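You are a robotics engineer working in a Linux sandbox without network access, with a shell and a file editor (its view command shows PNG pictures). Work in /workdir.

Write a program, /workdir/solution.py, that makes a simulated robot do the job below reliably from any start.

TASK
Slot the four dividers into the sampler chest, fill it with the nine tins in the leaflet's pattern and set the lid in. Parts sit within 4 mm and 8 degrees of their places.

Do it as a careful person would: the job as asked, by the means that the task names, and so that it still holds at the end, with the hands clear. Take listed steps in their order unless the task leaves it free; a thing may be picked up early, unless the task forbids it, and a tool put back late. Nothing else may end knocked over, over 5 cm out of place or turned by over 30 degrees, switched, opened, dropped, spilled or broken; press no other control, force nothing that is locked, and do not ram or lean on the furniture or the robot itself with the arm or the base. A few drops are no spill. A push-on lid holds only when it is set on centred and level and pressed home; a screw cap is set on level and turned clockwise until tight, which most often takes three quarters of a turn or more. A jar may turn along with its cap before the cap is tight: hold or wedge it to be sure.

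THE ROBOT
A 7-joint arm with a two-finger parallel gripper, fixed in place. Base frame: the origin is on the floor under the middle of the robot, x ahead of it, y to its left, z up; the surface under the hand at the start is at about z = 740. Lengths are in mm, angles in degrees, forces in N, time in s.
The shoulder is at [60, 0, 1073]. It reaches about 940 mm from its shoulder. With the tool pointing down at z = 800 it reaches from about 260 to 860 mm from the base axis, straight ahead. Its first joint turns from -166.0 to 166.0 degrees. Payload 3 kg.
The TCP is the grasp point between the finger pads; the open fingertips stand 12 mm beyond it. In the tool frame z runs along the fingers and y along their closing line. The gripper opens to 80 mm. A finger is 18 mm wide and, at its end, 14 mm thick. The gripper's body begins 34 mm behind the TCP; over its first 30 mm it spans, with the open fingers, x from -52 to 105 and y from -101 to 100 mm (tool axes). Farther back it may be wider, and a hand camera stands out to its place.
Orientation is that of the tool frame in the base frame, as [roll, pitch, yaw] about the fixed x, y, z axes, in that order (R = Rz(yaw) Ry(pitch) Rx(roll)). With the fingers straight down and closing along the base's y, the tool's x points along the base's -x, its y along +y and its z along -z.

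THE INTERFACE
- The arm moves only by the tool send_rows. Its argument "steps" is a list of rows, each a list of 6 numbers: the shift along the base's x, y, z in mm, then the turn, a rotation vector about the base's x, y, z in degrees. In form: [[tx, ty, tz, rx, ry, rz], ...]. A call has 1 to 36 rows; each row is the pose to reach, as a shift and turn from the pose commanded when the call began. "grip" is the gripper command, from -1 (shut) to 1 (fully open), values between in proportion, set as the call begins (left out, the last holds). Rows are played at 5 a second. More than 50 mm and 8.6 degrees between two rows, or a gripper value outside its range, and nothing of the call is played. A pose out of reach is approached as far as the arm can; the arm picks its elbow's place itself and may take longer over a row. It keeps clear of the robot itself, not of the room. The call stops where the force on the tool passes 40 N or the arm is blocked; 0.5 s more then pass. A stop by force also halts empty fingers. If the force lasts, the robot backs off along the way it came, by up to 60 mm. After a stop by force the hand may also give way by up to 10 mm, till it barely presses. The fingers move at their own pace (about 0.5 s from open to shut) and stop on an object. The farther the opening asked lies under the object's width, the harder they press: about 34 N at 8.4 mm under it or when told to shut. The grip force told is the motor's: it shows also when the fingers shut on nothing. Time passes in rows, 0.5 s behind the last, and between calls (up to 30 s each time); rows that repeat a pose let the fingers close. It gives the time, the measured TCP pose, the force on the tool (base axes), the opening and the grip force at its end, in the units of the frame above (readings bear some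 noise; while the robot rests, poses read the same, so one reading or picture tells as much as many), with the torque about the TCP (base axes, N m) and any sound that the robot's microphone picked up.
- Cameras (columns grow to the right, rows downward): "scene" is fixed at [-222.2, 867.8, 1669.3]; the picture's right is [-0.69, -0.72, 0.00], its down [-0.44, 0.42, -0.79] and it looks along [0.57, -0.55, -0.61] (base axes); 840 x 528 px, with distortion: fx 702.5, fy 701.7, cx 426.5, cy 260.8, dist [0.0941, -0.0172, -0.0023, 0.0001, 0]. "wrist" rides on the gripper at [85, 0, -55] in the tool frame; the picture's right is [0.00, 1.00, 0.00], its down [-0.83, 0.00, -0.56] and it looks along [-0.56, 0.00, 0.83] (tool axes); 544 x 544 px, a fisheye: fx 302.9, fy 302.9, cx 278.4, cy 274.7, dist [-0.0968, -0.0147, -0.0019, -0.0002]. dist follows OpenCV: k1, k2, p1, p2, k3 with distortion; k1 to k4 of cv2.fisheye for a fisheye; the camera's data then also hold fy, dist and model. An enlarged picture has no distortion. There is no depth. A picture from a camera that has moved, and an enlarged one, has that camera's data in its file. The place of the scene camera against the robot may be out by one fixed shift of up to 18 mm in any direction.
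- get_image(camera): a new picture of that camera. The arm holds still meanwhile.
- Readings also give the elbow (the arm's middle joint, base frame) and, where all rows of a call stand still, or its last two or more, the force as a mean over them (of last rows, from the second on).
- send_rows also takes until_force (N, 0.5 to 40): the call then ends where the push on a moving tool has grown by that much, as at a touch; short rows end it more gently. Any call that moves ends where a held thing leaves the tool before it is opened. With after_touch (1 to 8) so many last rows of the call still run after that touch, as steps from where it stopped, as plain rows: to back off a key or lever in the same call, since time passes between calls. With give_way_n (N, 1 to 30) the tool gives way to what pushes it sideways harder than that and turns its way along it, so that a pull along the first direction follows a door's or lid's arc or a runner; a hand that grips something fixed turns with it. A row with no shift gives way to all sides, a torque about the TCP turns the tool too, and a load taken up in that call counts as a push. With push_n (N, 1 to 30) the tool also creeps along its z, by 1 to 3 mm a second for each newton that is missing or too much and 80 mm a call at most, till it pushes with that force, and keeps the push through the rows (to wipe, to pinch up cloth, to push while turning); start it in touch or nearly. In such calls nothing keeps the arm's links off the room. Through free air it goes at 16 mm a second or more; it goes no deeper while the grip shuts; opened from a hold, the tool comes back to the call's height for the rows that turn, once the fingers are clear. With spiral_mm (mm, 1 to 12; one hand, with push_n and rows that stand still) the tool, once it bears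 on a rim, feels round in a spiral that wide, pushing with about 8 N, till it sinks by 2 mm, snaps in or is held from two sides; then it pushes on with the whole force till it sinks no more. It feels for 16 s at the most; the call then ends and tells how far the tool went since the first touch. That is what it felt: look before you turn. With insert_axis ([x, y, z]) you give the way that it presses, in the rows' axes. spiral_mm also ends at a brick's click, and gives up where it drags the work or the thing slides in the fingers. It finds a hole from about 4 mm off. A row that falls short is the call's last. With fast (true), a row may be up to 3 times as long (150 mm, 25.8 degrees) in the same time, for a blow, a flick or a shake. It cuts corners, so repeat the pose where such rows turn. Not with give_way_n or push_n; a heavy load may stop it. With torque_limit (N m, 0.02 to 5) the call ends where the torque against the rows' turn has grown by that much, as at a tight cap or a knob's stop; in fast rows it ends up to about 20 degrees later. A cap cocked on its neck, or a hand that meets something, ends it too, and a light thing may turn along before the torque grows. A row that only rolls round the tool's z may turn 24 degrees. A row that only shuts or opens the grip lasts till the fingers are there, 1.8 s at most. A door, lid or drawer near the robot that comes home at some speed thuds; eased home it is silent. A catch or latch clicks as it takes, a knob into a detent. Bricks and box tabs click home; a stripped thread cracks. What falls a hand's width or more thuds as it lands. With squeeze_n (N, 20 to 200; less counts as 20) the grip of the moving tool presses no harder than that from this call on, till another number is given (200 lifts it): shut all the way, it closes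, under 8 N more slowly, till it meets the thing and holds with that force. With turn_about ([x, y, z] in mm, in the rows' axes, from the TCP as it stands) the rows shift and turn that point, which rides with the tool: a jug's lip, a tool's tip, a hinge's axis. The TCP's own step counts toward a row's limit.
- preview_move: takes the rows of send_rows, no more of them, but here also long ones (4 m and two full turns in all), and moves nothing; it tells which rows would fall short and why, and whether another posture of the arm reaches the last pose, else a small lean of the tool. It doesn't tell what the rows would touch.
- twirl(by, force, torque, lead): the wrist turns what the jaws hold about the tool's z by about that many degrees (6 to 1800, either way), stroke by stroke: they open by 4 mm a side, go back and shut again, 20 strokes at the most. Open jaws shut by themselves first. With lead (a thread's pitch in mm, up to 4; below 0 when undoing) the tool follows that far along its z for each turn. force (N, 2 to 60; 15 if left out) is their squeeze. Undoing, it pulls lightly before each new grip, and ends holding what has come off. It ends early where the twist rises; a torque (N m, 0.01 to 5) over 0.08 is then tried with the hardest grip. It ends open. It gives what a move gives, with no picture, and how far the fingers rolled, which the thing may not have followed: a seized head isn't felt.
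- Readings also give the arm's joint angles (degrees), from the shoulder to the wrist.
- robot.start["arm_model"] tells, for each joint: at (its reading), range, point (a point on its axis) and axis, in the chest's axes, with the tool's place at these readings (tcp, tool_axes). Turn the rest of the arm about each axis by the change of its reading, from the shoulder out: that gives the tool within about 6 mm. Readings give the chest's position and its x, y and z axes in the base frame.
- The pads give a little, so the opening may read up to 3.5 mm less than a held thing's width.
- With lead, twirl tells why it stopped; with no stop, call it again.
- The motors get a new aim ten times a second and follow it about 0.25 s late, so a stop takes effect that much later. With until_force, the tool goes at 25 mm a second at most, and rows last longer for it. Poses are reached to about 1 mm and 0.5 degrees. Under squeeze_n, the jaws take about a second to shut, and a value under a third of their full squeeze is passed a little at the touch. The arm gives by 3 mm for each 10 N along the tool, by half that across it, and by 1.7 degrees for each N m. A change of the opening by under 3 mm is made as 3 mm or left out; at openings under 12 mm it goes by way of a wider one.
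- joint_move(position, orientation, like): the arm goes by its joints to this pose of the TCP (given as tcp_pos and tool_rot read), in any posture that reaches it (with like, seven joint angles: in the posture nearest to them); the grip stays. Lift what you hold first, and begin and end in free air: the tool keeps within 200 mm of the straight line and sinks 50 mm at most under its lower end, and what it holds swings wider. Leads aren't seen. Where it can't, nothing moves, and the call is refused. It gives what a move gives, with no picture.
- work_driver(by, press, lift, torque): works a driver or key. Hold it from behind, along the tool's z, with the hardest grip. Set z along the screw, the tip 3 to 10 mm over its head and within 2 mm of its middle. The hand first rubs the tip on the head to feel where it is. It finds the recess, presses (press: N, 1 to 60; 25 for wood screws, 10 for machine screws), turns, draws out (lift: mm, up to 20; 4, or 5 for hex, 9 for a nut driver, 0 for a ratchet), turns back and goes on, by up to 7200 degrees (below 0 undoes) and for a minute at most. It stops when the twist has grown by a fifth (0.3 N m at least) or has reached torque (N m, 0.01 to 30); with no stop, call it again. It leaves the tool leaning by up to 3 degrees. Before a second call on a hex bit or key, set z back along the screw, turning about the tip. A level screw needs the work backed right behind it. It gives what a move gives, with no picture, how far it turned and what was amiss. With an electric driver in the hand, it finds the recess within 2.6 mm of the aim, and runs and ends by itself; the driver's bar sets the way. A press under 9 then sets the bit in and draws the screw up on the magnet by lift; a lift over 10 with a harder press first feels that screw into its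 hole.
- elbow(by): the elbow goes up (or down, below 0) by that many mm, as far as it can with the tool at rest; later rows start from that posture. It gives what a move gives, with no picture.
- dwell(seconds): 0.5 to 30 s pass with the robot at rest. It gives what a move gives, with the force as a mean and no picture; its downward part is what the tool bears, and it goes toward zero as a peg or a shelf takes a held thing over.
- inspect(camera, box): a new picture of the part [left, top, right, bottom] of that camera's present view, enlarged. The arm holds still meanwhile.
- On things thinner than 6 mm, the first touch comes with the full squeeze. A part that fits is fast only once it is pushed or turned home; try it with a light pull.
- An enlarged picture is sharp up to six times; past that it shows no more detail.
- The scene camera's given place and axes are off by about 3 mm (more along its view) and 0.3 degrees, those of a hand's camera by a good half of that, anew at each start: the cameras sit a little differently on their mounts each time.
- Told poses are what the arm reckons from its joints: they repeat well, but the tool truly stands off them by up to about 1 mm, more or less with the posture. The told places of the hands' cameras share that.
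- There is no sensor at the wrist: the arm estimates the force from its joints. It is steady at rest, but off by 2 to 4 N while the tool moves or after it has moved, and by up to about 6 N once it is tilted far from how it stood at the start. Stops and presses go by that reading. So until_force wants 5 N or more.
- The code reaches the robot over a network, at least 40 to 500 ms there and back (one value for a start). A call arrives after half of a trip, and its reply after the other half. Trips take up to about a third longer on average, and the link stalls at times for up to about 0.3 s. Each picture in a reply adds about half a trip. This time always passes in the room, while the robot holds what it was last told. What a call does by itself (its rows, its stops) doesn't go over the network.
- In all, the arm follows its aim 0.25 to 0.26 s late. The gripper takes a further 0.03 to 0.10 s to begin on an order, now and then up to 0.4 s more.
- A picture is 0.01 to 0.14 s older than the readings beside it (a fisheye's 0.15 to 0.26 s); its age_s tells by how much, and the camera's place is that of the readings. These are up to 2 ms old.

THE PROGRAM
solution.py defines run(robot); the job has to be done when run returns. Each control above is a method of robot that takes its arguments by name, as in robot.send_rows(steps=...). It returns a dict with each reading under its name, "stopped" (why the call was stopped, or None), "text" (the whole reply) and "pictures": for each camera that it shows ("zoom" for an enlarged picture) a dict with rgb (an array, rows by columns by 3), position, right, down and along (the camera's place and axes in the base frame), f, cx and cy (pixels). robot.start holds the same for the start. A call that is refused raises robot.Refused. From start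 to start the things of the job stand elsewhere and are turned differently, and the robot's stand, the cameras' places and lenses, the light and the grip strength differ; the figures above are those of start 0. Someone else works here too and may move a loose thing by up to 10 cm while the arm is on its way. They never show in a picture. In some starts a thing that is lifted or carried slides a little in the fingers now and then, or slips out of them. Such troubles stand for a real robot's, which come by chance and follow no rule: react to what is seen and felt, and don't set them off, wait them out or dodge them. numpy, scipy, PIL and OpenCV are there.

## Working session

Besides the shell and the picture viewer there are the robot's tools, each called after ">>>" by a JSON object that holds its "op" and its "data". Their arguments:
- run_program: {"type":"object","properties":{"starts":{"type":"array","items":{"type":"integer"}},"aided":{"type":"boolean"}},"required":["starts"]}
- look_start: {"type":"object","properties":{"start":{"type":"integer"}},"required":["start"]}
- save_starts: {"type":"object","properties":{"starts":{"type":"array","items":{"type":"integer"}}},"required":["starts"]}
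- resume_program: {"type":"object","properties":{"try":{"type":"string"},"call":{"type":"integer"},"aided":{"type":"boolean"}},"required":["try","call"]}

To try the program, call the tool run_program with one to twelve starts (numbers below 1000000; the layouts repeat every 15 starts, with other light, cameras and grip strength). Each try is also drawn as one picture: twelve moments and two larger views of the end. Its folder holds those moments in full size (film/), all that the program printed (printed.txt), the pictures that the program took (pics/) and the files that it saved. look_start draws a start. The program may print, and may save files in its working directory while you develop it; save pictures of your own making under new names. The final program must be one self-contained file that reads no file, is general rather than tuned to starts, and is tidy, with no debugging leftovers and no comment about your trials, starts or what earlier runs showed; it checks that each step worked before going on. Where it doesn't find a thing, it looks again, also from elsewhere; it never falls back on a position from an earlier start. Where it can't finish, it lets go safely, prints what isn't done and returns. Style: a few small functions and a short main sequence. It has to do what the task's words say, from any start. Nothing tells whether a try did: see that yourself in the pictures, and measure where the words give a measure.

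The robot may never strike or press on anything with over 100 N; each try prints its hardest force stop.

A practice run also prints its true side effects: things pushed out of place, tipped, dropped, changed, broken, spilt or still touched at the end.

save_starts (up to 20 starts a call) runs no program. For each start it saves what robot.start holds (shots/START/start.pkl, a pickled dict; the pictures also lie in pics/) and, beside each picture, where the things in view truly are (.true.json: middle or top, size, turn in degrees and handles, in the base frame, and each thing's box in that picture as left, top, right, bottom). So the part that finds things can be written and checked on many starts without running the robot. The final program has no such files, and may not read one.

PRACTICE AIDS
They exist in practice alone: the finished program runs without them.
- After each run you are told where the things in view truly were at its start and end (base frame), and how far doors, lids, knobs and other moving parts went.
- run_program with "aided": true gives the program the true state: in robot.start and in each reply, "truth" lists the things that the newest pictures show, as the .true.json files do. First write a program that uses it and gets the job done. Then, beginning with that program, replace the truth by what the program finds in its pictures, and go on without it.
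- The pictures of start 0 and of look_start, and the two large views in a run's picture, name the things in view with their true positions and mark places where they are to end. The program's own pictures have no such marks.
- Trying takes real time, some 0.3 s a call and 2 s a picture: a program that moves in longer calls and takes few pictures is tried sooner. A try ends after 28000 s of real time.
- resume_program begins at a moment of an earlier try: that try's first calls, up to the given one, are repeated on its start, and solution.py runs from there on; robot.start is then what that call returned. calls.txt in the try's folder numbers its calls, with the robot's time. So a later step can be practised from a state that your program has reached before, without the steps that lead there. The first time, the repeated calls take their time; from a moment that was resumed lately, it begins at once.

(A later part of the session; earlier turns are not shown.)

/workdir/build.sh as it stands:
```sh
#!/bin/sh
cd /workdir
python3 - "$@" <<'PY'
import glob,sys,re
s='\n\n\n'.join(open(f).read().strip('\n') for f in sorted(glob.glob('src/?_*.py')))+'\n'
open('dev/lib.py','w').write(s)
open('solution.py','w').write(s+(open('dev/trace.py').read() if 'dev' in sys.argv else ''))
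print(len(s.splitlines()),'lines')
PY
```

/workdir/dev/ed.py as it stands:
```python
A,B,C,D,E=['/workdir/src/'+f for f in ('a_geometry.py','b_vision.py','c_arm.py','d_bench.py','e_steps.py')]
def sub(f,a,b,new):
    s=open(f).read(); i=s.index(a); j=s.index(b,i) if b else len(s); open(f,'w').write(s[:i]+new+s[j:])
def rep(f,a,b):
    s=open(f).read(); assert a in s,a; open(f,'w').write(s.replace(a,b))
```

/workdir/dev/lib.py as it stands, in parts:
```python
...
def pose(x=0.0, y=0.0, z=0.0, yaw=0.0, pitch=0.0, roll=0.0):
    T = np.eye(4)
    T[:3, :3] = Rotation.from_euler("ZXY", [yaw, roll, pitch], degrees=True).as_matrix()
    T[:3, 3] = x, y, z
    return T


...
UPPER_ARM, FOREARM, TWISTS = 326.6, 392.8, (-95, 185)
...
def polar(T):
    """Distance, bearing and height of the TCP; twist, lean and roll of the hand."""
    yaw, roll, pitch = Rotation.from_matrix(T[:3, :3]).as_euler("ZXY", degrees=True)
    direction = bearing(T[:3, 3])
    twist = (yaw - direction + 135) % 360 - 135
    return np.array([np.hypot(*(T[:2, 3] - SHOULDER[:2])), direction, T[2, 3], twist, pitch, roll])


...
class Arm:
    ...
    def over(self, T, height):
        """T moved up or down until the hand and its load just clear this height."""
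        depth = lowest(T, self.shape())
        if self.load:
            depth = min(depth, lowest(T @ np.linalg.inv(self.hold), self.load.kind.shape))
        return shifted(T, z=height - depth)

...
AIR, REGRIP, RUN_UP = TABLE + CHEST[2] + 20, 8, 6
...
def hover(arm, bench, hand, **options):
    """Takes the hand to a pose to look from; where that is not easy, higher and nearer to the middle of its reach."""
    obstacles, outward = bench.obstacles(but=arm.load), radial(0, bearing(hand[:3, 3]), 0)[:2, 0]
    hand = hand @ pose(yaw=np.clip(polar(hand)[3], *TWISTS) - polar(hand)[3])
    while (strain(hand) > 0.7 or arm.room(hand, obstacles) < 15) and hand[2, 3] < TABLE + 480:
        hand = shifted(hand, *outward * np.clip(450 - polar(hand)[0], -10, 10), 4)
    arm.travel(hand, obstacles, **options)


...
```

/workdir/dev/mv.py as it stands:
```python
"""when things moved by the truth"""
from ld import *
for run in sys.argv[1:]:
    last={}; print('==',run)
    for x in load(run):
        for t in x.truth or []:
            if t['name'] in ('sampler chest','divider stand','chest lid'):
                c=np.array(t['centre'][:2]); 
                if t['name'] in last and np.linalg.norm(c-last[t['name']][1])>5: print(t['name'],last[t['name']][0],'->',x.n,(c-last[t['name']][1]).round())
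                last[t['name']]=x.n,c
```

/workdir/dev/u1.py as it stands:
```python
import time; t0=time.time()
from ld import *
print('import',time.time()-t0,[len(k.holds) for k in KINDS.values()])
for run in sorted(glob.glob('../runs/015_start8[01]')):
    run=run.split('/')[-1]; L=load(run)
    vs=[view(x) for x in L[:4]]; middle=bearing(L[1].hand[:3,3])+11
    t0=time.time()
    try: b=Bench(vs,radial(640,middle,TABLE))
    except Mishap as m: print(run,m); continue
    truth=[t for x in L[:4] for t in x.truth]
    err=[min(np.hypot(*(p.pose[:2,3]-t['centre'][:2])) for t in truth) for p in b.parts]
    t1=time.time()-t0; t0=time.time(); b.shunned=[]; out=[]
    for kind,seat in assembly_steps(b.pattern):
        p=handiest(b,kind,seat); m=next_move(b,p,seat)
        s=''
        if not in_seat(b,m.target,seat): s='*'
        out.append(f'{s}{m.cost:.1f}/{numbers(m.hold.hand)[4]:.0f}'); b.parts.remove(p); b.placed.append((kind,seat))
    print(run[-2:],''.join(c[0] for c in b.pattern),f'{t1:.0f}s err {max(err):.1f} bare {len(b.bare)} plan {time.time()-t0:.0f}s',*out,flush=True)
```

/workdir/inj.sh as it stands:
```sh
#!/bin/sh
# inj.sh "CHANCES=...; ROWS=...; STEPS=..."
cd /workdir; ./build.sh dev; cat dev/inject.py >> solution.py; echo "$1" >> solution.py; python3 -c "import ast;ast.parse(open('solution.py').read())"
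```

>>> {"op": "run_program", "data": {"starts": [158,159,160,155], "aided": true}}

```text
start 158: the program ran to its end; ended at 788 s after 289 calls; force stops 1, the hardest at 40 N; side effects: none; picture: runs/032_start158/film.png
truly, at the start (base frame, mm): sampler chest middle [476.0, 570.0, 776.0], turned 177.0 degrees; long divider middle [151.0, 689.0, 774.0], turned -35.0 degrees; short divider middle [105.0, 623.0, 774.0], turned -35.0 degrees; long divider middle [174.0, 721.0, 774.0], turned -35.0 degrees; short divider middle [128.0, 656.0, 774.0], turned -35.0 degrees; sampler tin middle [282.0, 498.0, 769.0], turned 173.0 degrees; sampler tin middle [625.0, 413.0, 769.0], turned 137.0 degrees; sampler tin middle [531.0, 336.0, 769.0], turned 113.0 degrees; sampler tin middle [608.0, 283.0, 769.0], turned 129.0 degrees; sampler tin middle [676.0, 340.0, 769.0], turned 13.0 degrees; sampler tin middle [721.0, 417.0, 769.0], turned -85.0 degrees; sampler tin middle [602.0, 162.0, 769.0], turned 9.0 degrees; sampler tin middle [831.0, 310.0, 769.0], turned 168.0 degrees; sampler tin middle [431.0, 324.0, 769.0], turned 164.0 degrees; chest lid middle [307.0, 833.0, 755.0], turned 72.0 degrees
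truly, at the end (base frame, mm): sampler chest middle [326.0, 586.0, 776.0], turned 176.0 degrees; long divider middle [152.0, 689.0, 774.0], turned -35.0 degrees; short divider middle [106.0, 623.0, 774.0], turned -36.0 degrees; long divider middle [348.0, 462.0, 741.0], turned 173.0 degrees; short divider middle [129.0, 656.0, 774.0], turned -36.0 degrees; sampler tin middle [215.0, 492.0, 769.0], turned -138.0 degrees; sampler tin middle [625.0, 413.0, 769.0], turned 137.0 degrees; sampler tin middle [531.0, 336.0, 769.0], turned 113.0 degrees; sampler tin middle [608.0, 283.0, 769.0], turned 129.0 degrees; sampler tin middle [676.0, 340.0, 769.0], turned 13.0 degrees; sampler tin middle [721.0, 417.0, 769.0], turned -85.0 degrees; sampler tin middle [602.0, 162.0, 769.0], turned 9.0 degrees; sampler tin middle [831.0, 310.0, 769.0], turned 168.0 degrees; sampler tin middle [431.0, 324.0, 769.0], turned 164.0 degrees; chest lid middle [307.0, 833.0, 755.0], turned 72.0 degrees; divider stand middle [140.0, 672.0, 751.0], turned -36.0 degrees
long divider: staged lean
long divider: the arm has no free way
long divider: no grip takes it from where it lies
long divider: no grip takes it from where it lies
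long divider: no grip takes it from where it lies
long divider: no grip takes it from where it lies
long divider: no grip takes it from where it lies
long divider: no grip takes it from where it lies
long divider: no grip takes it from where it lies
long divider: no grip takes it from where it lies
long divider: no grip takes it from where it lies
Stopped: the long divider could not be put in. Not put in: long divider, long divider

start 159: the program ran to its end; ended at 593 s after 223 calls; force stops 0; side effects: none; picture: runs/032_start159/film.png
truly, at the start (base frame, mm): sampler chest middle [322.0, 634.0, 776.0], turned 143.0 degrees; long divider middle [86.0, 568.0, 774.0], turned -47.0 degrees; short divider middle [28.0, 513.0, 774.0], turned -47.0 degrees; long divider middle [115.0, 596.0, 774.0], turned -47.0 degrees; short divider middle [57.0, 541.0, 774.0], turned -47.0 degrees; sampler tin middle [220.0, 513.0, 769.0], turned 30.0 degrees; sampler tin middle [444.0, 370.0, 769.0], turned -133.0 degrees; sampler tin middle [409.0, 482.0, 769.0], turned -103.0 degrees; sampler tin middle [598.0, 367.0, 769.0], turned 26.0 degrees; sampler tin middle [712.0, 283.0, 769.0], turned -129.0 degrees; sampler tin middle [526.0, 553.0, 769.0], turned -17.0 degrees; sampler tin middle [350.0, 378.0, 769.0], turned -57.0 degrees; sampler tin middle [599.0, 218.0, 769.0], turned 96.0 degrees; sampler tin middle [458.0, 199.0, 769.0], turned -112.0 degrees; chest lid middle [147.0, 839.0, 755.0], turned 37.0 degrees
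truly, at the end (base frame, mm): sampler chest middle [323.0, 634.0, 776.0], turned 143.0 degrees; long divider middle [309.0, 615.0, 771.0], turned -37.0 degrees; short divider middle [28.0, 513.0, 774.0], turned -47.0 degrees; long divider middle [337.0, 652.0, 771.0], turned -37.0 degrees; short divider middle [57.0, 541.0, 774.0], turned -47.0 degrees; sampler tin middle [220.0, 513.0, 769.0], turned 30.0 degrees; sampler tin middle [444.0, 370.0, 769.0], turned -133.0 degrees; sampler tin middle [409.0, 482.0, 769.0], turned -103.0 degrees; sampler tin middle [598.0, 367.0, 769.0], turned 26.0 degrees; sampler tin middle [712.0, 283.0, 769.0], turned -129.0 degrees; sampler tin middle [526.0, 553.0, 769.0], turned -17.0 degrees; sampler tin middle [350.0, 378.0, 769.0], turned -57.0 degrees; sampler tin middle [599.0, 218.0, 769.0], turned 96.0 degrees; sampler tin middle [458.0, 199.0, 769.0], turned -112.0 degrees; chest lid middle [147.0, 839.0, 755.0], turned 37.0 degrees; divider stand middle [71.0, 555.0, 751.0], turned -47.0 degrees
long divider: staged lean
long divider: staged lean
The chest is assembled.

start 160: the program ran to its end; ended at 520 s after 201 calls; force stops 0; side effects: none; picture: runs/032_start160/film.png
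truly, at the start (base frame, mm): sampler chest middle [459.0, 534.0, 776.0], turned -132.0 degrees; long divider middle [168.0, 657.0, 774.0], turned -14.0 degrees; short divider middle [148.0, 580.0, 774.0], turned -14.0 degrees; long divider middle [178.0, 696.0, 774.0], turned -14.0 degrees; short divider middle [158.0, 618.0, 774.0], turned -14.0 degrees; sampler tin middle [599.0, 620.0, 769.0], turned -154.0 degrees; sampler tin middle [716.0, 368.0, 769.0], turned -87.0 degrees; sampler tin middle [781.0, 264.0, 769.0], turned 2.0 degrees; sampler tin middle [498.0, 277.0, 769.0], turned 87.0 degrees; sampler tin middle [357.0, 374.0, 769.0], turned 117.0 degrees; sampler tin middle [577.0, 214.0, 769.0], turned 134.0 degrees; sampler tin middle [611.0, 486.0, 769.0], turned 113.0 degrees; sampler tin middle [676.0, 138.0, 769.0], turned 152.0 degrees; sampler tin middle [428.0, 343.0, 769.0], turned -136.0 degrees; chest lid middle [360.0, 759.0, 755.0], turned -165.0 degrees; divider stand middle [163.0, 638.0, 751.0], turned -14.0 degrees
truly, at the end (base frame, mm): sampler chest middle [460.0, 535.0, 776.0], turned -132.0 degrees; long divider middle [478.0, 520.0, 771.0], turned -132.0 degrees; short divider middle [140.0, 580.0, 774.0], turned -15.0 degrees; long divider middle [443.0, 551.0, 771.0], turned 48.0 degrees; short divider middle [150.0, 618.0, 774.0], turned -15.0 degrees; sampler tin middle [599.0, 620.0, 769.0], turned -154.0 degrees; sampler tin middle [716.0, 368.0, 769.0], turned -87.0 degrees; sampler tin middle [781.0, 264.0, 769.0], turned 2.0 degrees; sampler tin middle [498.0, 277.0, 769.0], turned 87.0 degrees; sampler tin middle [357.0, 374.0, 769.0], turned 117.0 degrees; sampler tin middle [577.0, 214.0, 769.0], turned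 134.0 degrees; sampler tin middle [611.0, 486.0, 769.0], turned 113.0 degrees; sampler tin middle [676.0, 138.0, 769.0], turned 152.0 degrees; sampler tin middle [428.0, 343.0, 769.0], turned -136.0 degrees; chest lid middle [360.0, 759.0, 755.0], turned -165.0 degrees; leaflet middle [692.0, 763.0, 873.0], turned -45.0 degrees
long divider: staged lean
long divider: staged lean
The chest is assembled.

start 155: the program ran to its end; ended at 750 s after 335 calls; force stops 0; side effects: none; picture: runs/032_start155/film.png
truly, at the start (base frame, mm): sampler chest middle [508.0, 407.0, 776.0], turned -154.0 degrees; long divider middle [176.0, 533.0, 774.0], turned -33.0 degrees; short divider middle [132.0, 466.0, 774.0], turned -33.0 degrees; long divider middle [197.0, 566.0, 774.0], turned -33.0 degrees; short divider middle [154.0, 499.0, 774.0], turned -33.0 degrees; sampler tin middle [629.0, 169.0, 769.0], turned 69.0 degrees; sampler tin middle [547.0, 207.0, 769.0], turned -55.0 degrees; sampler tin middle [779.0, 63.0, 769.0], turned 158.0 degrees; sampler tin middle [572.0, 30.0, 769.0], turned -145.0 degrees; sampler tin middle [793.0, 261.0, 769.0], turned -146.0 degrees; sampler tin middle [487.0, 80.0, 769.0], turned -47.0 degrees; sampler tin middle [326.0, 267.0, 769.0], turned -100.0 degrees; sampler tin middle [445.0, 234.0, 769.0], turned 3.0 degrees; sampler tin middle [655.0, 273.0, 769.0], turned 118.0 degrees; chest lid middle [401.0, 701.0, 755.0], turned 9.0 degrees
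truly, at the end (base frame, mm): sampler chest middle [509.0, 406.0, 776.0], turned -153.0 degrees; long divider middle [519.0, 386.0, 771.0], turned -153.0 degrees; short divider middle [132.0, 465.0, 774.0], turned -33.0 degrees; long divider middle [498.0, 427.0, 771.0], turned 27.0 degrees; short divider middle [154.0, 499.0, 774.0], turned -33.0 degrees; sampler tin middle [629.0, 169.0, 769.0], turned 69.0 degrees; sampler tin middle [547.0, 207.0, 769.0], turned -55.0 degrees; sampler tin middle [779.0, 63.0, 769.0], turned 158.0 degrees; sampler tin middle [572.0, 30.0, 769.0], turned -145.0 degrees; sampler tin middle [793.0, 261.0, 769.0], turned -146.0 degrees; sampler tin middle [487.0, 80.0, 769.0], turned -47.0 degrees; sampler tin middle [326.0, 267.0, 769.0], turned -100.0 degrees; sampler tin middle [445.0, 234.0, 769.0], turned 3.0 degrees; sampler tin middle [655.0, 273.0, 769.0], turned 118.0 degrees; chest lid middle [401.0, 701.0, 755.0], turned 9.0 degrees; leaflet middle [748.0, 573.0, 873.0], turned -46.0 degrees
long divider: staged lean
long divider: staged lean
long divider: the fingers shut to 0.0 mm
long divider: the fingers shut to 0.0 mm
The chest is assembled.
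```

```bash
cd /workdir; (cd dev; python3 mv.py 032_start158); grep -n '^shove\|^pick_up\|^    -> \|INJECT\|^set_down\|^lower_into\|^put_aside\|MISHAP\|stopped' runs/032_start158/trace.txt | cut -c1-250 | head -30
```

```text
== 032_start158
sampler chest 117 -> 127 [-64.   7.]
sampler chest 127 -> 129 [-37.   1.]
sampler chest 129 -> 131 [-29.   6.]
sampler chest 131 -> 133 [-19.   4.]
62:    -> long divider[175.03 721.43 748.   -35.39   0.     0.  ]
68:INJECT lean 1
127:    -> long divider[189.08 742.75 763.5  145.68   0.   -90.  ]
128:shove long divider[189.08 742.75 763.5  145.68   0.   -90.  ] PUSH cost 59.7 entry [ 86.46 781.32 775.3   55.68   0.     0.  ] to [222.11 720.19 763.5  145.68   0.   -90.  ]
189:    -> long divider[222.04 720.2  763.5  150.4    4.93 -90.  ]
190:pick_up long divider[222.04 720.2  763.5  150.4    4.93 -90.  ] MOVE cost 48.5 w52 open 70 hold [-76.12 -10.61  26.   168.     0.   -90.  ] entry [270.01 655.64 774.11 -34.53  12.    -0.  ] to [775.14 173.44 741.5   90.     0.   -90.  ]
195:set_down [775.14 173.44 741.5   90.     0.   -90.  ]
197:  #71 t193.1 25rows {'until_force': 10} -> [750.0, 97.5, 754.6] [-180.0, -12.0, 90.2] F [1.1, 0.1, 1.1] gap 51.1 J [ 20  53 -16  87  37  44  71] stopped in row 25: TOUCH 
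255:    -> long divider[ 774.98  173.35  741.5    88.65 -178.39   90.  ]
256:pick_up long divider[ 774.98  173.35  741.5    88.65 -178.39   90.  ] MOVE cost 29.3 w52 open 70 hold [   0.   12.   26. -142.    0.   90.] entry [748.98 173.23 753.5   90.26  38.    -0.  ] to [382.   565.67 826.3  -93.29  90.    -5.  ]
261:set_down [382.   565.67 826.3  -93.29  90.    -5.  ]
263:  #97 t272.3 25rows {'until_force': 10} -> [395.4, 539.2, 826.3] [180.0, 57.0, -3.5] F [-0.1, -0.8, 2.1] gap 51.1 J [  20   66   38   70    8   87 -128] stopped in row 25: TOUCH 
326:    -> long divider[382.28 565.64 826.6   87.06 -90.35   5.14]
327:pick_up long divider[382.28 565.64 826.6   87.06 -90.35   5.14] MOVE cost 9.3 w3 open 69 hold [56.4   0.   46.85 -0.   45.    0.  ] entry [410.66 524.49 880.25 120.16 -48.1    4.12] to [475.98 590.57 745.   177.21   0.     0.  ]
333:lower_into [  0.    23.25   5.   180.     0.     0.  ]
355:  #134 t349.2 7rows {} -> [276.5, 609.6, 898.4] [179.9, -38.4, -4.2] F [0.5, 0.8, -0.6] gap 3.0 J [ 83  29  -5 107 -49  49 -62] stopped in row 7: the force on the tool passed its limit at 40 N (the readings are from after the stop); the commanded
363:  lower_into MISHAP the arm has no free way
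364:put_aside
365:set_down [329.4  507.13 826.3  175.7  -90.     5.  ]
430:    -> long divider[344.32 435.59 741.5  164.96 172.02 -90.  ]
488:    -> long divider[ 344.4   435.49  741.5   -12.04 -175.06   90.  ]
546:    -> long divider[ 344.32  435.7   741.5   -14.44 -172.63   90.  ]
604:    -> long divider[344.34 435.6  741.5   -7.16   0.   -90.  ]
662:    -> long divider[344.28 435.52 741.5   -7.09   0.   -90.  ]
720:    -> long divider[344.32 435.55 741.5  171.01 178.11 -90.  ]
778:    -> long divider[344.23 435.62 741.5  172.85   0.    90.  ]
836:    -> long divider[344.54 435.63 741.5   -7.12   0.   -90.  ]
894:    -> long divider[344.12 435.71 741.5   10.1   17.31 -90.  ]
895:  install MISHAP the long divider could not be put in
```

View /workdir/runs/032_start158/film.png

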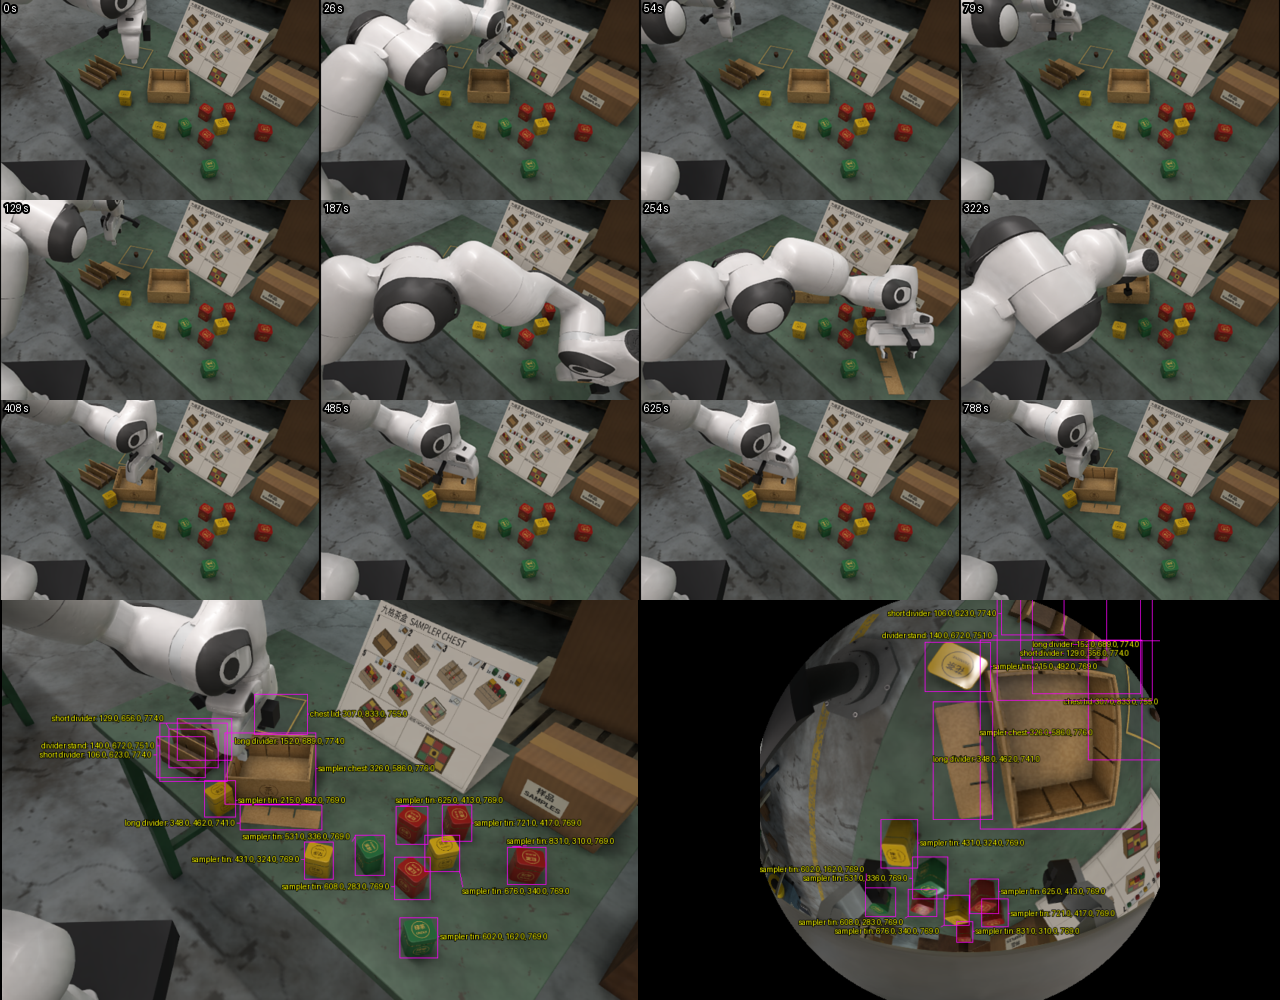

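```bash
cd /workdir; sed -n 326,366p runs/032_start158/trace.txt | cut -c1-200
```

```text
    -> long divider[382.28 565.64 826.6   87.06 -90.35   5.14]
pick_up long divider[382.28 565.64 826.6   87.06 -90.35   5.14] MOVE cost 9.3 w3 open 69 hold [56.4   0.   46.85 -0.   45.    0.  ] entry [410.66 524.49 880.25 120.16 -48.1    4.12] to [475.98 590.57 
  #118 t318.1 21rows {'grip': np.float64(0.7250000000000001)} -> [412.2, 525.2, 979.7] [173.8, 48.0, -64.5] F [-0.8, 0.8, 2.7] gap 69.0 J [ -8  34  61 116  29  37 -95]  
  #119 t321.8 15rows {'until_force': 10} -> [412.4, 525.2, 904.7] [173.8, 48.0, -64.6] F [-0.2, 0.2, 2.5] gap 69.0 J [ -4  42  56 117  26  30 -98]  
  #120 t323.4 5rows {'until_force': 10} -> [410.8, 524.7, 880.0] [173.9, 48.0, -64.6] F [-0.3, -0.3, 1.5] gap 69.0 J [  -2   45   55  116   25   28 -100]  
  #121 t324.8 1rows {'grip': -1.0} -> [410.4, 524.3, 882.5] [173.6, 48.2, -64.5] F [-0.9, -1.1, 6.8] gap 2.6 J [  -3   45   55  116   25   29 -100]  
  #122 t326.8 7rows {} -> [410.7, 524.6, 975.6] [174.1, 47.9, -64.2] F [0.5, -0.9, 1.7] gap 2.6 J [ -9  34  62 117  28  36 -94]  
lower_into [  0.    23.25   5.   180.     0.     0.  ]
track_chest 177.17
  #123 t329.9 12rows {} -> [440.6, 561.4, 910.7] [-179.9, 0.1, -3.0] F [3.5, -2.0, 11.2] gap 3.0 J [  23   39   39   95  -29   55 -104]  
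UNTANGLE
  #124 t334.6 20rows {} -> [439.2, 560.3, 1197.4] [179.7, 0.1, -3.1] F [1.1, 0.0, -1.2] gap 3.0 J [  26   30   44   66  -20   91 -110]  
  #125 t338.0 0rows {'position': [329.03295375390746, 397.51889237424666, 1140.0], 'orientation': [180, 0, np.float64(-124.0893675229829)], 'like': [np.float64(55.9106324770171), 0, 0, 110, 0, 70, 0]}
  #126 t342.5 18rows {} -> [439.0, 560.3, 904.1] [-179.4, -0.2, -3.3] F [1.1, -1.0, -1.3] gap 3.0 J [  51   32    5   97   -3   49 -118]  
  #127 get_image 
    match = [412.04 573.38 740.    -2.79   0.     0.  ] 0.62
    fit = [410.76 574.53 740.08  -2.65   0.     0.  ] 0.84
  #128 t344.1 3rows {} -> [375.6, 567.4, 919.2] [179.6, 0.1, -2.5] F [1.0, -0.5, -2.2] gap 3.0 J [  54   27    7  103   -4   49 -113]  
  #129 get_image 
    match = [373.27 576.23 740.    -2.65   0.     0.  ] 0.71
    fit = [374.2  576.76 740.49  -2.36   0.     0.  ] 0.87
  #130 t345.5 2rows {} -> [344.0, 578.7, 930.1] [179.7, 0.1, -2.4] F [1.6, 0.5, -1.5] gap 3.0 J [  55   25    8  104   -5   50 -110]  
  #131 get_image 
    match = [344.37 582.46 740.    -4.36   0.     0.  ] 0.73
    fit = [345.15 582.13 740.25  -3.91   0.     0.  ] 0.86
  #132 t346.9 2rows {} -> [315.4, 583.9, 945.9] [179.6, 0.1, -2.5] F [2.4, -0.5, 0.2] gap 3.0 J [  57   23    9  105   -5   51 -107]  
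  #133 get_image 
    match = [325.86 586.42 740.    -3.91   0.     0.  ] 0.70
    fit = [326.29 585.97 740.42  -4.3    0.     0.  ] 0.86
  #134 t349.2 7rows {} -> [276.5, 609.6, 898.4] [179.9, -38.4, -4.2] F [0.5, 0.8, -0.6] gap 3.0 J [ 83  29  -5 107 -49  49 -62] stopped in row 7: the force on the tool passed its limit at 40 N (the re
UNTANGLE
  #135 t353.0 16rows {} -> [276.0, 609.5, 1132.6] [179.8, -38.3, -4.2] F [1.2, 1.0, -3.4] gap 3.0 J [ 80  13   0  97 -40  70 -81]  [('stops so far', '1, the hardest at 40 N')]
  #136 t355.8 0rows {'position': [220.33594114422922, 452.42942651577636, 1140.0], 'orientation': [180, 0, np.float64(-109.5137587156636)], 'like': [np.float64(70.4862412843364), 0, 0, 110, 0, 70, 0]}
  #137 t359.9 17rows {} -> [262.7, 618.0, 893.2] [179.6, -45.0, -3.9] F [-7.5, 0.5, 28.6] gap 4.1 J [ 79  32   1 104 -58  57 -55]  [('stops so far', '1, the hardest at 40 N')]
UNTANGLE
  #138 t363.6 15rows {} -> [269.9, 613.2, 1102.5] [179.9, -44.9, -4.6] F [1.0, 0.9, -3.3] gap 3.0 J [ 77  15   5 100 -49  71 -73]  [('stops so far', '1, the hardest at 40 N')]
  #139 t366.3 0rows {'position': [215.45034114883381, 454.13124913037115, 1140.0], 'orientation': [180, 0, np.float64(-108.89621251552077)], 'like': [np.float64(71.10378748447923), 0, 0, 110, 0, 70, 0
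  lower_into MISHAP the arm has no free way
put_aside
set_down [329.4  507.13 826.3  175.7  -90.     5.  ]
  #140 t370.4 17rows {} -> [377.1, 488.7, 975.8] [171.9, 45.3, -10.3] F [-1.2, -1.6, 0.9] gap 3.0 J [  60   32  -18   89   37   97 -139]  [('stops so far', '1, the hardest at 40 N')]
```

```bash
cd /workdir; PYTHONPATH=dev python3 - <<'E'
from ed import *
rep(E,'''    hand = hand @ pose(yaw=np.clip(polar(hand)[3], *TWISTS) - polar(hand)[3])
    while''','''    hand = hand @ pose(yaw=np.clip(polar(hand)[3], *TWISTS) - polar(hand)[3])
    hand[2, 3] = max(hand[2, 3], arm.over(hand, AIR)[2, 3])
    while''')
E
./inj.sh "CHANCES=dict(divider=0,tin=0,lid=0); ROWS=(5,12); STEPS=(0,1); LEAN=0.6; INWARD=0.85; FOOT=(5,9); TILT=22"; cd dev; python3 u1.py | tail -3
```

```text
1434 lines
import 0.6785316467285156 [1592, 1596, 2448, 2448, 2448, 220]
80 yrgryrgry 3s err 5.0 bare 3231 plan 1s 2.2/0 2.2/0 2.3/0 1.9/0 1.4/0 1.2/0 0.9/0 1.2/0 0.8/0 1.1/0 2.2/12 1.6/0 1.5/0 1.6/12
81 yrgryrgry 3s err 3.1 bare 2338 plan 2s 2.3/0 2.3/0 2.4/0 2.1/0 1.1/0 1.1/0 1.2/0 0.9/0 1.2/0 1.1/0 1.3/0 1.4/0 9.9/45 3.1/30
```

>>> {"op": "run_program", "data": {"starts": [158,159,160], "aided": true}}

```text
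start 158: the program ran to its end; ended at 822 s after 287 calls; force stops 0; side effects: none; picture: runs/033_start158/film.png
truly, at the start (base frame, mm): sampler chest middle [476.0, 570.0, 776.0], turned 177.0 degrees; long divider middle [151.0, 689.0, 774.0], turned -35.0 degrees; short divider middle [105.0, 623.0, 774.0], turned -35.0 degrees; long divider middle [174.0, 721.0, 774.0], turned -35.0 degrees; short divider middle [128.0, 656.0, 774.0], turned -35.0 degrees; sampler tin middle [282.0, 498.0, 769.0], turned 173.0 degrees; sampler tin middle [625.0, 413.0, 769.0], turned 137.0 degrees; sampler tin middle [531.0, 336.0, 769.0], turned 113.0 degrees; sampler tin middle [608.0, 283.0, 769.0], turned 129.0 degrees; sampler tin middle [676.0, 340.0, 769.0], turned 13.0 degrees; sampler tin middle [721.0, 417.0, 769.0], turned -85.0 degrees; sampler tin middle [602.0, 162.0, 769.0], turned 9.0 degrees; sampler tin middle [831.0, 310.0, 769.0], turned 168.0 degrees; sampler tin middle [431.0, 324.0, 769.0], turned 164.0 degrees; chest lid middle [307.0, 833.0, 755.0], turned 72.0 degrees
truly, at the end (base frame, mm): sampler chest middle [495.0, 571.0, 776.0], turned 173.0 degrees; long divider middle [151.0, 689.0, 774.0], turned -36.0 degrees; short divider middle [105.0, 624.0, 774.0], turned -36.0 degrees; long divider middle [479.0, 467.0, 741.0], turned 173.0 degrees; short divider middle [128.0, 657.0, 774.0], turned -36.0 degrees; sampler tin middle [282.0, 498.0, 769.0], turned 173.0 degrees; sampler tin middle [625.0, 413.0, 769.0], turned 137.0 degrees; sampler tin middle [531.0, 336.0, 769.0], turned 113.0 degrees; sampler tin middle [608.0, 283.0, 769.0], turned 129.0 degrees; sampler tin middle [676.0, 340.0, 769.0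], turned 13.0 degrees; sampler tin middle [721.0, 417.0, 769.0], turned -85.0 degrees; sampler tin middle [602.0, 162.0, 769.0], turned 9.0 degrees; sampler tin middle [831.0, 310.0, 769.0], turned 168.0 degrees; sampler tin middle [431.0, 324.0, 769.0], turned 164.0 degrees; chest lid middle [312.0, 838.0, 755.0], turned 71.0 degrees; leaflet middle [691.0, 745.0, 873.0], turned -47.0 degrees
long divider: staged lean
long divider: it catches on its way in
long divider: no grip takes it from where it lies
long divider: no grip takes it from where it lies
long divider: no grip takes it from where it lies
long divider: no grip takes it from where it lies
long divider: no grip takes it from where it lies
long divider: no grip takes it from where it lies
long divider: no grip takes it from where it lies
long divider: no grip takes it from where it lies
Stopped: the long divider could not be put in. Not put in: long divider, long divider

start 159: the program ran to its end; ended at 790 s after 279 calls; force stops 0; side effects: none; picture: runs/033_start159/film.png
truly, at the start (base frame, mm): sampler chest middle [322.0, 634.0, 776.0], turned 143.0 degrees; long divider middle [86.0, 568.0, 774.0], turned -47.0 degrees; short divider middle [28.0, 513.0, 774.0], turned -47.0 degrees; long divider middle [115.0, 596.0, 774.0], turned -47.0 degrees; short divider middle [57.0, 541.0, 774.0], turned -47.0 degrees; sampler tin middle [220.0, 513.0, 769.0], turned 30.0 degrees; sampler tin middle [444.0, 370.0, 769.0], turned -133.0 degrees; sampler tin middle [409.0, 482.0, 769.0], turned -103.0 degrees; sampler tin middle [598.0, 367.0, 769.0], turned 26.0 degrees; sampler tin middle [712.0, 283.0, 769.0], turned -129.0 degrees; sampler tin middle [526.0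, 553.0, 769.0], turned -17.0 degrees; sampler tin middle [350.0, 378.0, 769.0], turned -57.0 degrees; sampler tin middle [599.0, 218.0, 769.0], turned 96.0 degrees; sampler tin middle [458.0, 199.0, 769.0], turned -112.0 degrees; chest lid middle [147.0, 839.0, 755.0], turned 37.0 degrees
truly, at the end (base frame, mm): sampler chest middle [322.0, 636.0, 776.0], turned 143.0 degrees; long divider middle [308.0, 618.0, 771.0], turned -37.0 degrees; short divider middle [29.0, 514.0, 774.0], turned -46.0 degrees; long divider middle [336.0, 655.0, 771.0], turned -37.0 degrees; short divider middle [57.0, 541.0, 774.0], turned -46.0 degrees; sampler tin middle [220.0, 513.0, 769.0], turned 30.0 degrees; sampler tin middle [444.0, 370.0, 769.0], turned -133.0 degrees; sampler tin middle [409.0, 482.0, 769.0], turned -103.0 degrees; sampler tin middle [598.0, 367.0, 769.0], turned 26.0 degrees; sampler tin middle [526.0, 553.0, 769.0], turned -17.0 degrees; sampler tin middle [350.0, 378.0, 769.0], turned -57.0 degrees; sampler tin middle [599.0, 218.0, 769.0], turned 96.0 degrees; sampler tin middle [458.0, 199.0, 769.0], turned -112.0 degrees; chest lid middle [147.0, 839.0, 755.0], turned 38.0 degrees; divider stand middle [71.0, 555.0, 751.0], turned -46.0 degrees; leaflet middle [584.0, 698.0, 873.0], turned -46.0 degrees
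long divider: staged lean
long divider: it left the fingers
long divider: it left the fingers
The chest is assembled.

start 160: the program ran to its end; ended at 488 s after 199 calls; force stops 0; side effects: none; picture: runs/033_start160/film.png
truly, at the start (base frame, mm): sampler chest middle [459.0, 534.0, 776.0], turned -132.0 degrees; long divider middle [168.0, 657.0, 774.0], turned -14.0 degrees; short divider middle [148.0, 580.0, 774.0], turned -14.0 degrees; long divider middle [178.0, 696.0, 774.0], turned -14.0 degrees; short divider middle [158.0, 618.0, 774.0], turned -14.0 degrees; sampler tin middle [599.0, 620.0, 769.0], turned -154.0 degrees; sampler tin middle [716.0, 368.0, 769.0], turned -87.0 degrees; sampler tin middle [781.0, 264.0, 769.0], turned 2.0 degrees; sampler tin middle [498.0, 277.0, 769.0], turned 87.0 degrees; sampler tin middle [357.0, 374.0, 769.0], turned 117.0 degrees; sampler tin middle [577.0, 214.0, 769.0], turned 134.0 degrees; sampler tin middle [611.0, 486.0, 769.0], turned 113.0 degrees; sampler tin middle [676.0, 138.0, 769.0], turned 152.0 degrees; sampler tin middle [428.0, 343.0, 769.0], turned -136.0 degrees; chest lid middle [360.0, 759.0, 755.0], turned -165.0 degrees; divider stand middle [163.0, 638.0, 751.0], turned -14.0 degrees
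truly, at the end (base frame, mm): sampler chest middle [461.0, 536.0, 776.0], turned -132.0 degrees; long divider middle [479.0, 521.0, 771.0], turned -132.0 degrees; short divider middle [148.0, 579.0, 774.0], turned -15.0 degrees; long divider middle [443.0, 552.0, 771.0], turned 48.0 degrees; short divider middle [158.0, 618.0, 774.0], turned -15.0 degrees; sampler tin middle [599.0, 620.0, 769.0], turned -154.0 degrees; sampler tin middle [716.0, 368.0, 769.0], turned -87.0 degrees; sampler tin middle [781.0, 264.0, 769.0], turned 2.0 degrees; sampler tin middle [498.0, 277.0, 769.0], turned 87.0 degrees; sampler tin middle [357.0, 374.0, 769.0], turned 117.0 degrees; sampler tin middle [577.0, 214.0, 769.0], turned 134.0 degrees; sampler tin middle [611.0, 486.0, 769.0], turned 113.0 degrees; sampler tin middle [676.0, 138.0, 769.0], turned 152.0 degrees; sampler tin middle [428.0, 343.0, 769.0], turned -136.0 degrees; chest lid middle [360.0, 759.0, 755.0], turned -165.0 degrees; leaflet middle [692.0, 763.0, 873.0], turned -45.0 degrees
long divider: staged lean
long divider: staged lean
The chest is assembled.
```

```bash
cd /workdir; ./build.sh; cmp solution.py dev/lib.py && echo plain; awk 'length>120' solution.py | wc -l; grep -n 'truth\|open(\|pickle\|INJECT\|trial\|start0' solution.py; python3 - <<'E'
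import ast,re
s=open('solution.py').read(); t=ast.parse(s)
names=set()
for n in ast.walk(t):
    if isinstance(n,(ast.FunctionDef,ast.ClassDef)): names.add(n.name)
    if isinstance(n,ast.Name) and isinstance(n.ctx,ast.Store): names.add(n.id)
    if isinstance(n,ast.alias): names.add(n.asname or n.name)
print('used once:',[n for n in names if len(re.findall(r'\b'+re.escape(n)+r'\b',s))<2])
E
cp solution.py dev/keep_final2.py; cat dev/meas.py; head -c 600 /tmp/e24.txt
```

```text
1434 lines
plain
0
used once: ['run']
import numpy as np,sys
# per start: chest, 4 dividers (long, short, long, short), 9 tins, lid; each x y yaw
for line in open(sys.argv[1]):
    name,rest=line.split(':'); P=np.array([list(map(float,p.split())) for p in rest.split(',')]); assert len(P)==15
    c=P[0]; a=np.radians(c[2]); R=np.array([[np.cos(a),-np.sin(a)],[np.sin(a),np.cos(a)]]); L=(P[1:,:2]-c[:2])@R
    seats={'l':[(0,23.25),(0,-23.25)],'s':[(28.25,0),(-28.25,0)],'t':[(i*56.5,j*46.5) for i in(-1,0,1) for j in(-1,0,1)],'c':[(0,0)]}
    d=[];y=[];used=set()
    for k,l,yaw in zip('lsls'+'t'*9+'c',L,P[1:,2]):
        e=np.linalg.norm(np.array(seats[k])-l,axis=1); d.append(e.min()); used.add((k,e.argmin())); y.append(abs((yaw-c[2]-(90 if k=='s' else 0)+90)%180-90))
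    print(name,'places filled',len(used),'worst mm: dividers %.1f tins %.1f lid %.1f'%(max(d[:4]),max(d[4:13]),d[13]),'worst deg',max(y))
1005: 592 199 -83, 569 196 -83, 596 172 -173, 616 202 -83, 588 227 -173, 554 138 -82, 599 143 97, 538 250 97, 639 206 -83, 594 199 -83, 584 256 97, 646 150 -82, 547 195 -83, 632 262 -83, 593 200 97
1006: 535 617 -149, 547 597 -149, 559 632 -59, 523 637 -149, 510 603 -59, 608 608 31, 512 658 31, 509 549 31, 585 647 31, 535 618 32, 560 579 31, 561 687 31, 487 588 -149, 463 629 31, 535 617 -149
1007: 409 614 -171, 413 591 -171, 436 619 -81, 405 637 -171, 381 610 -81, 347 652 9, 464 624 -171, 362 559 -170, 353 607 -171, 473 578 -171, 401 660 -171, 456 668 9, 417 569 -171, 409 614 -170, 410 614 9
1
```

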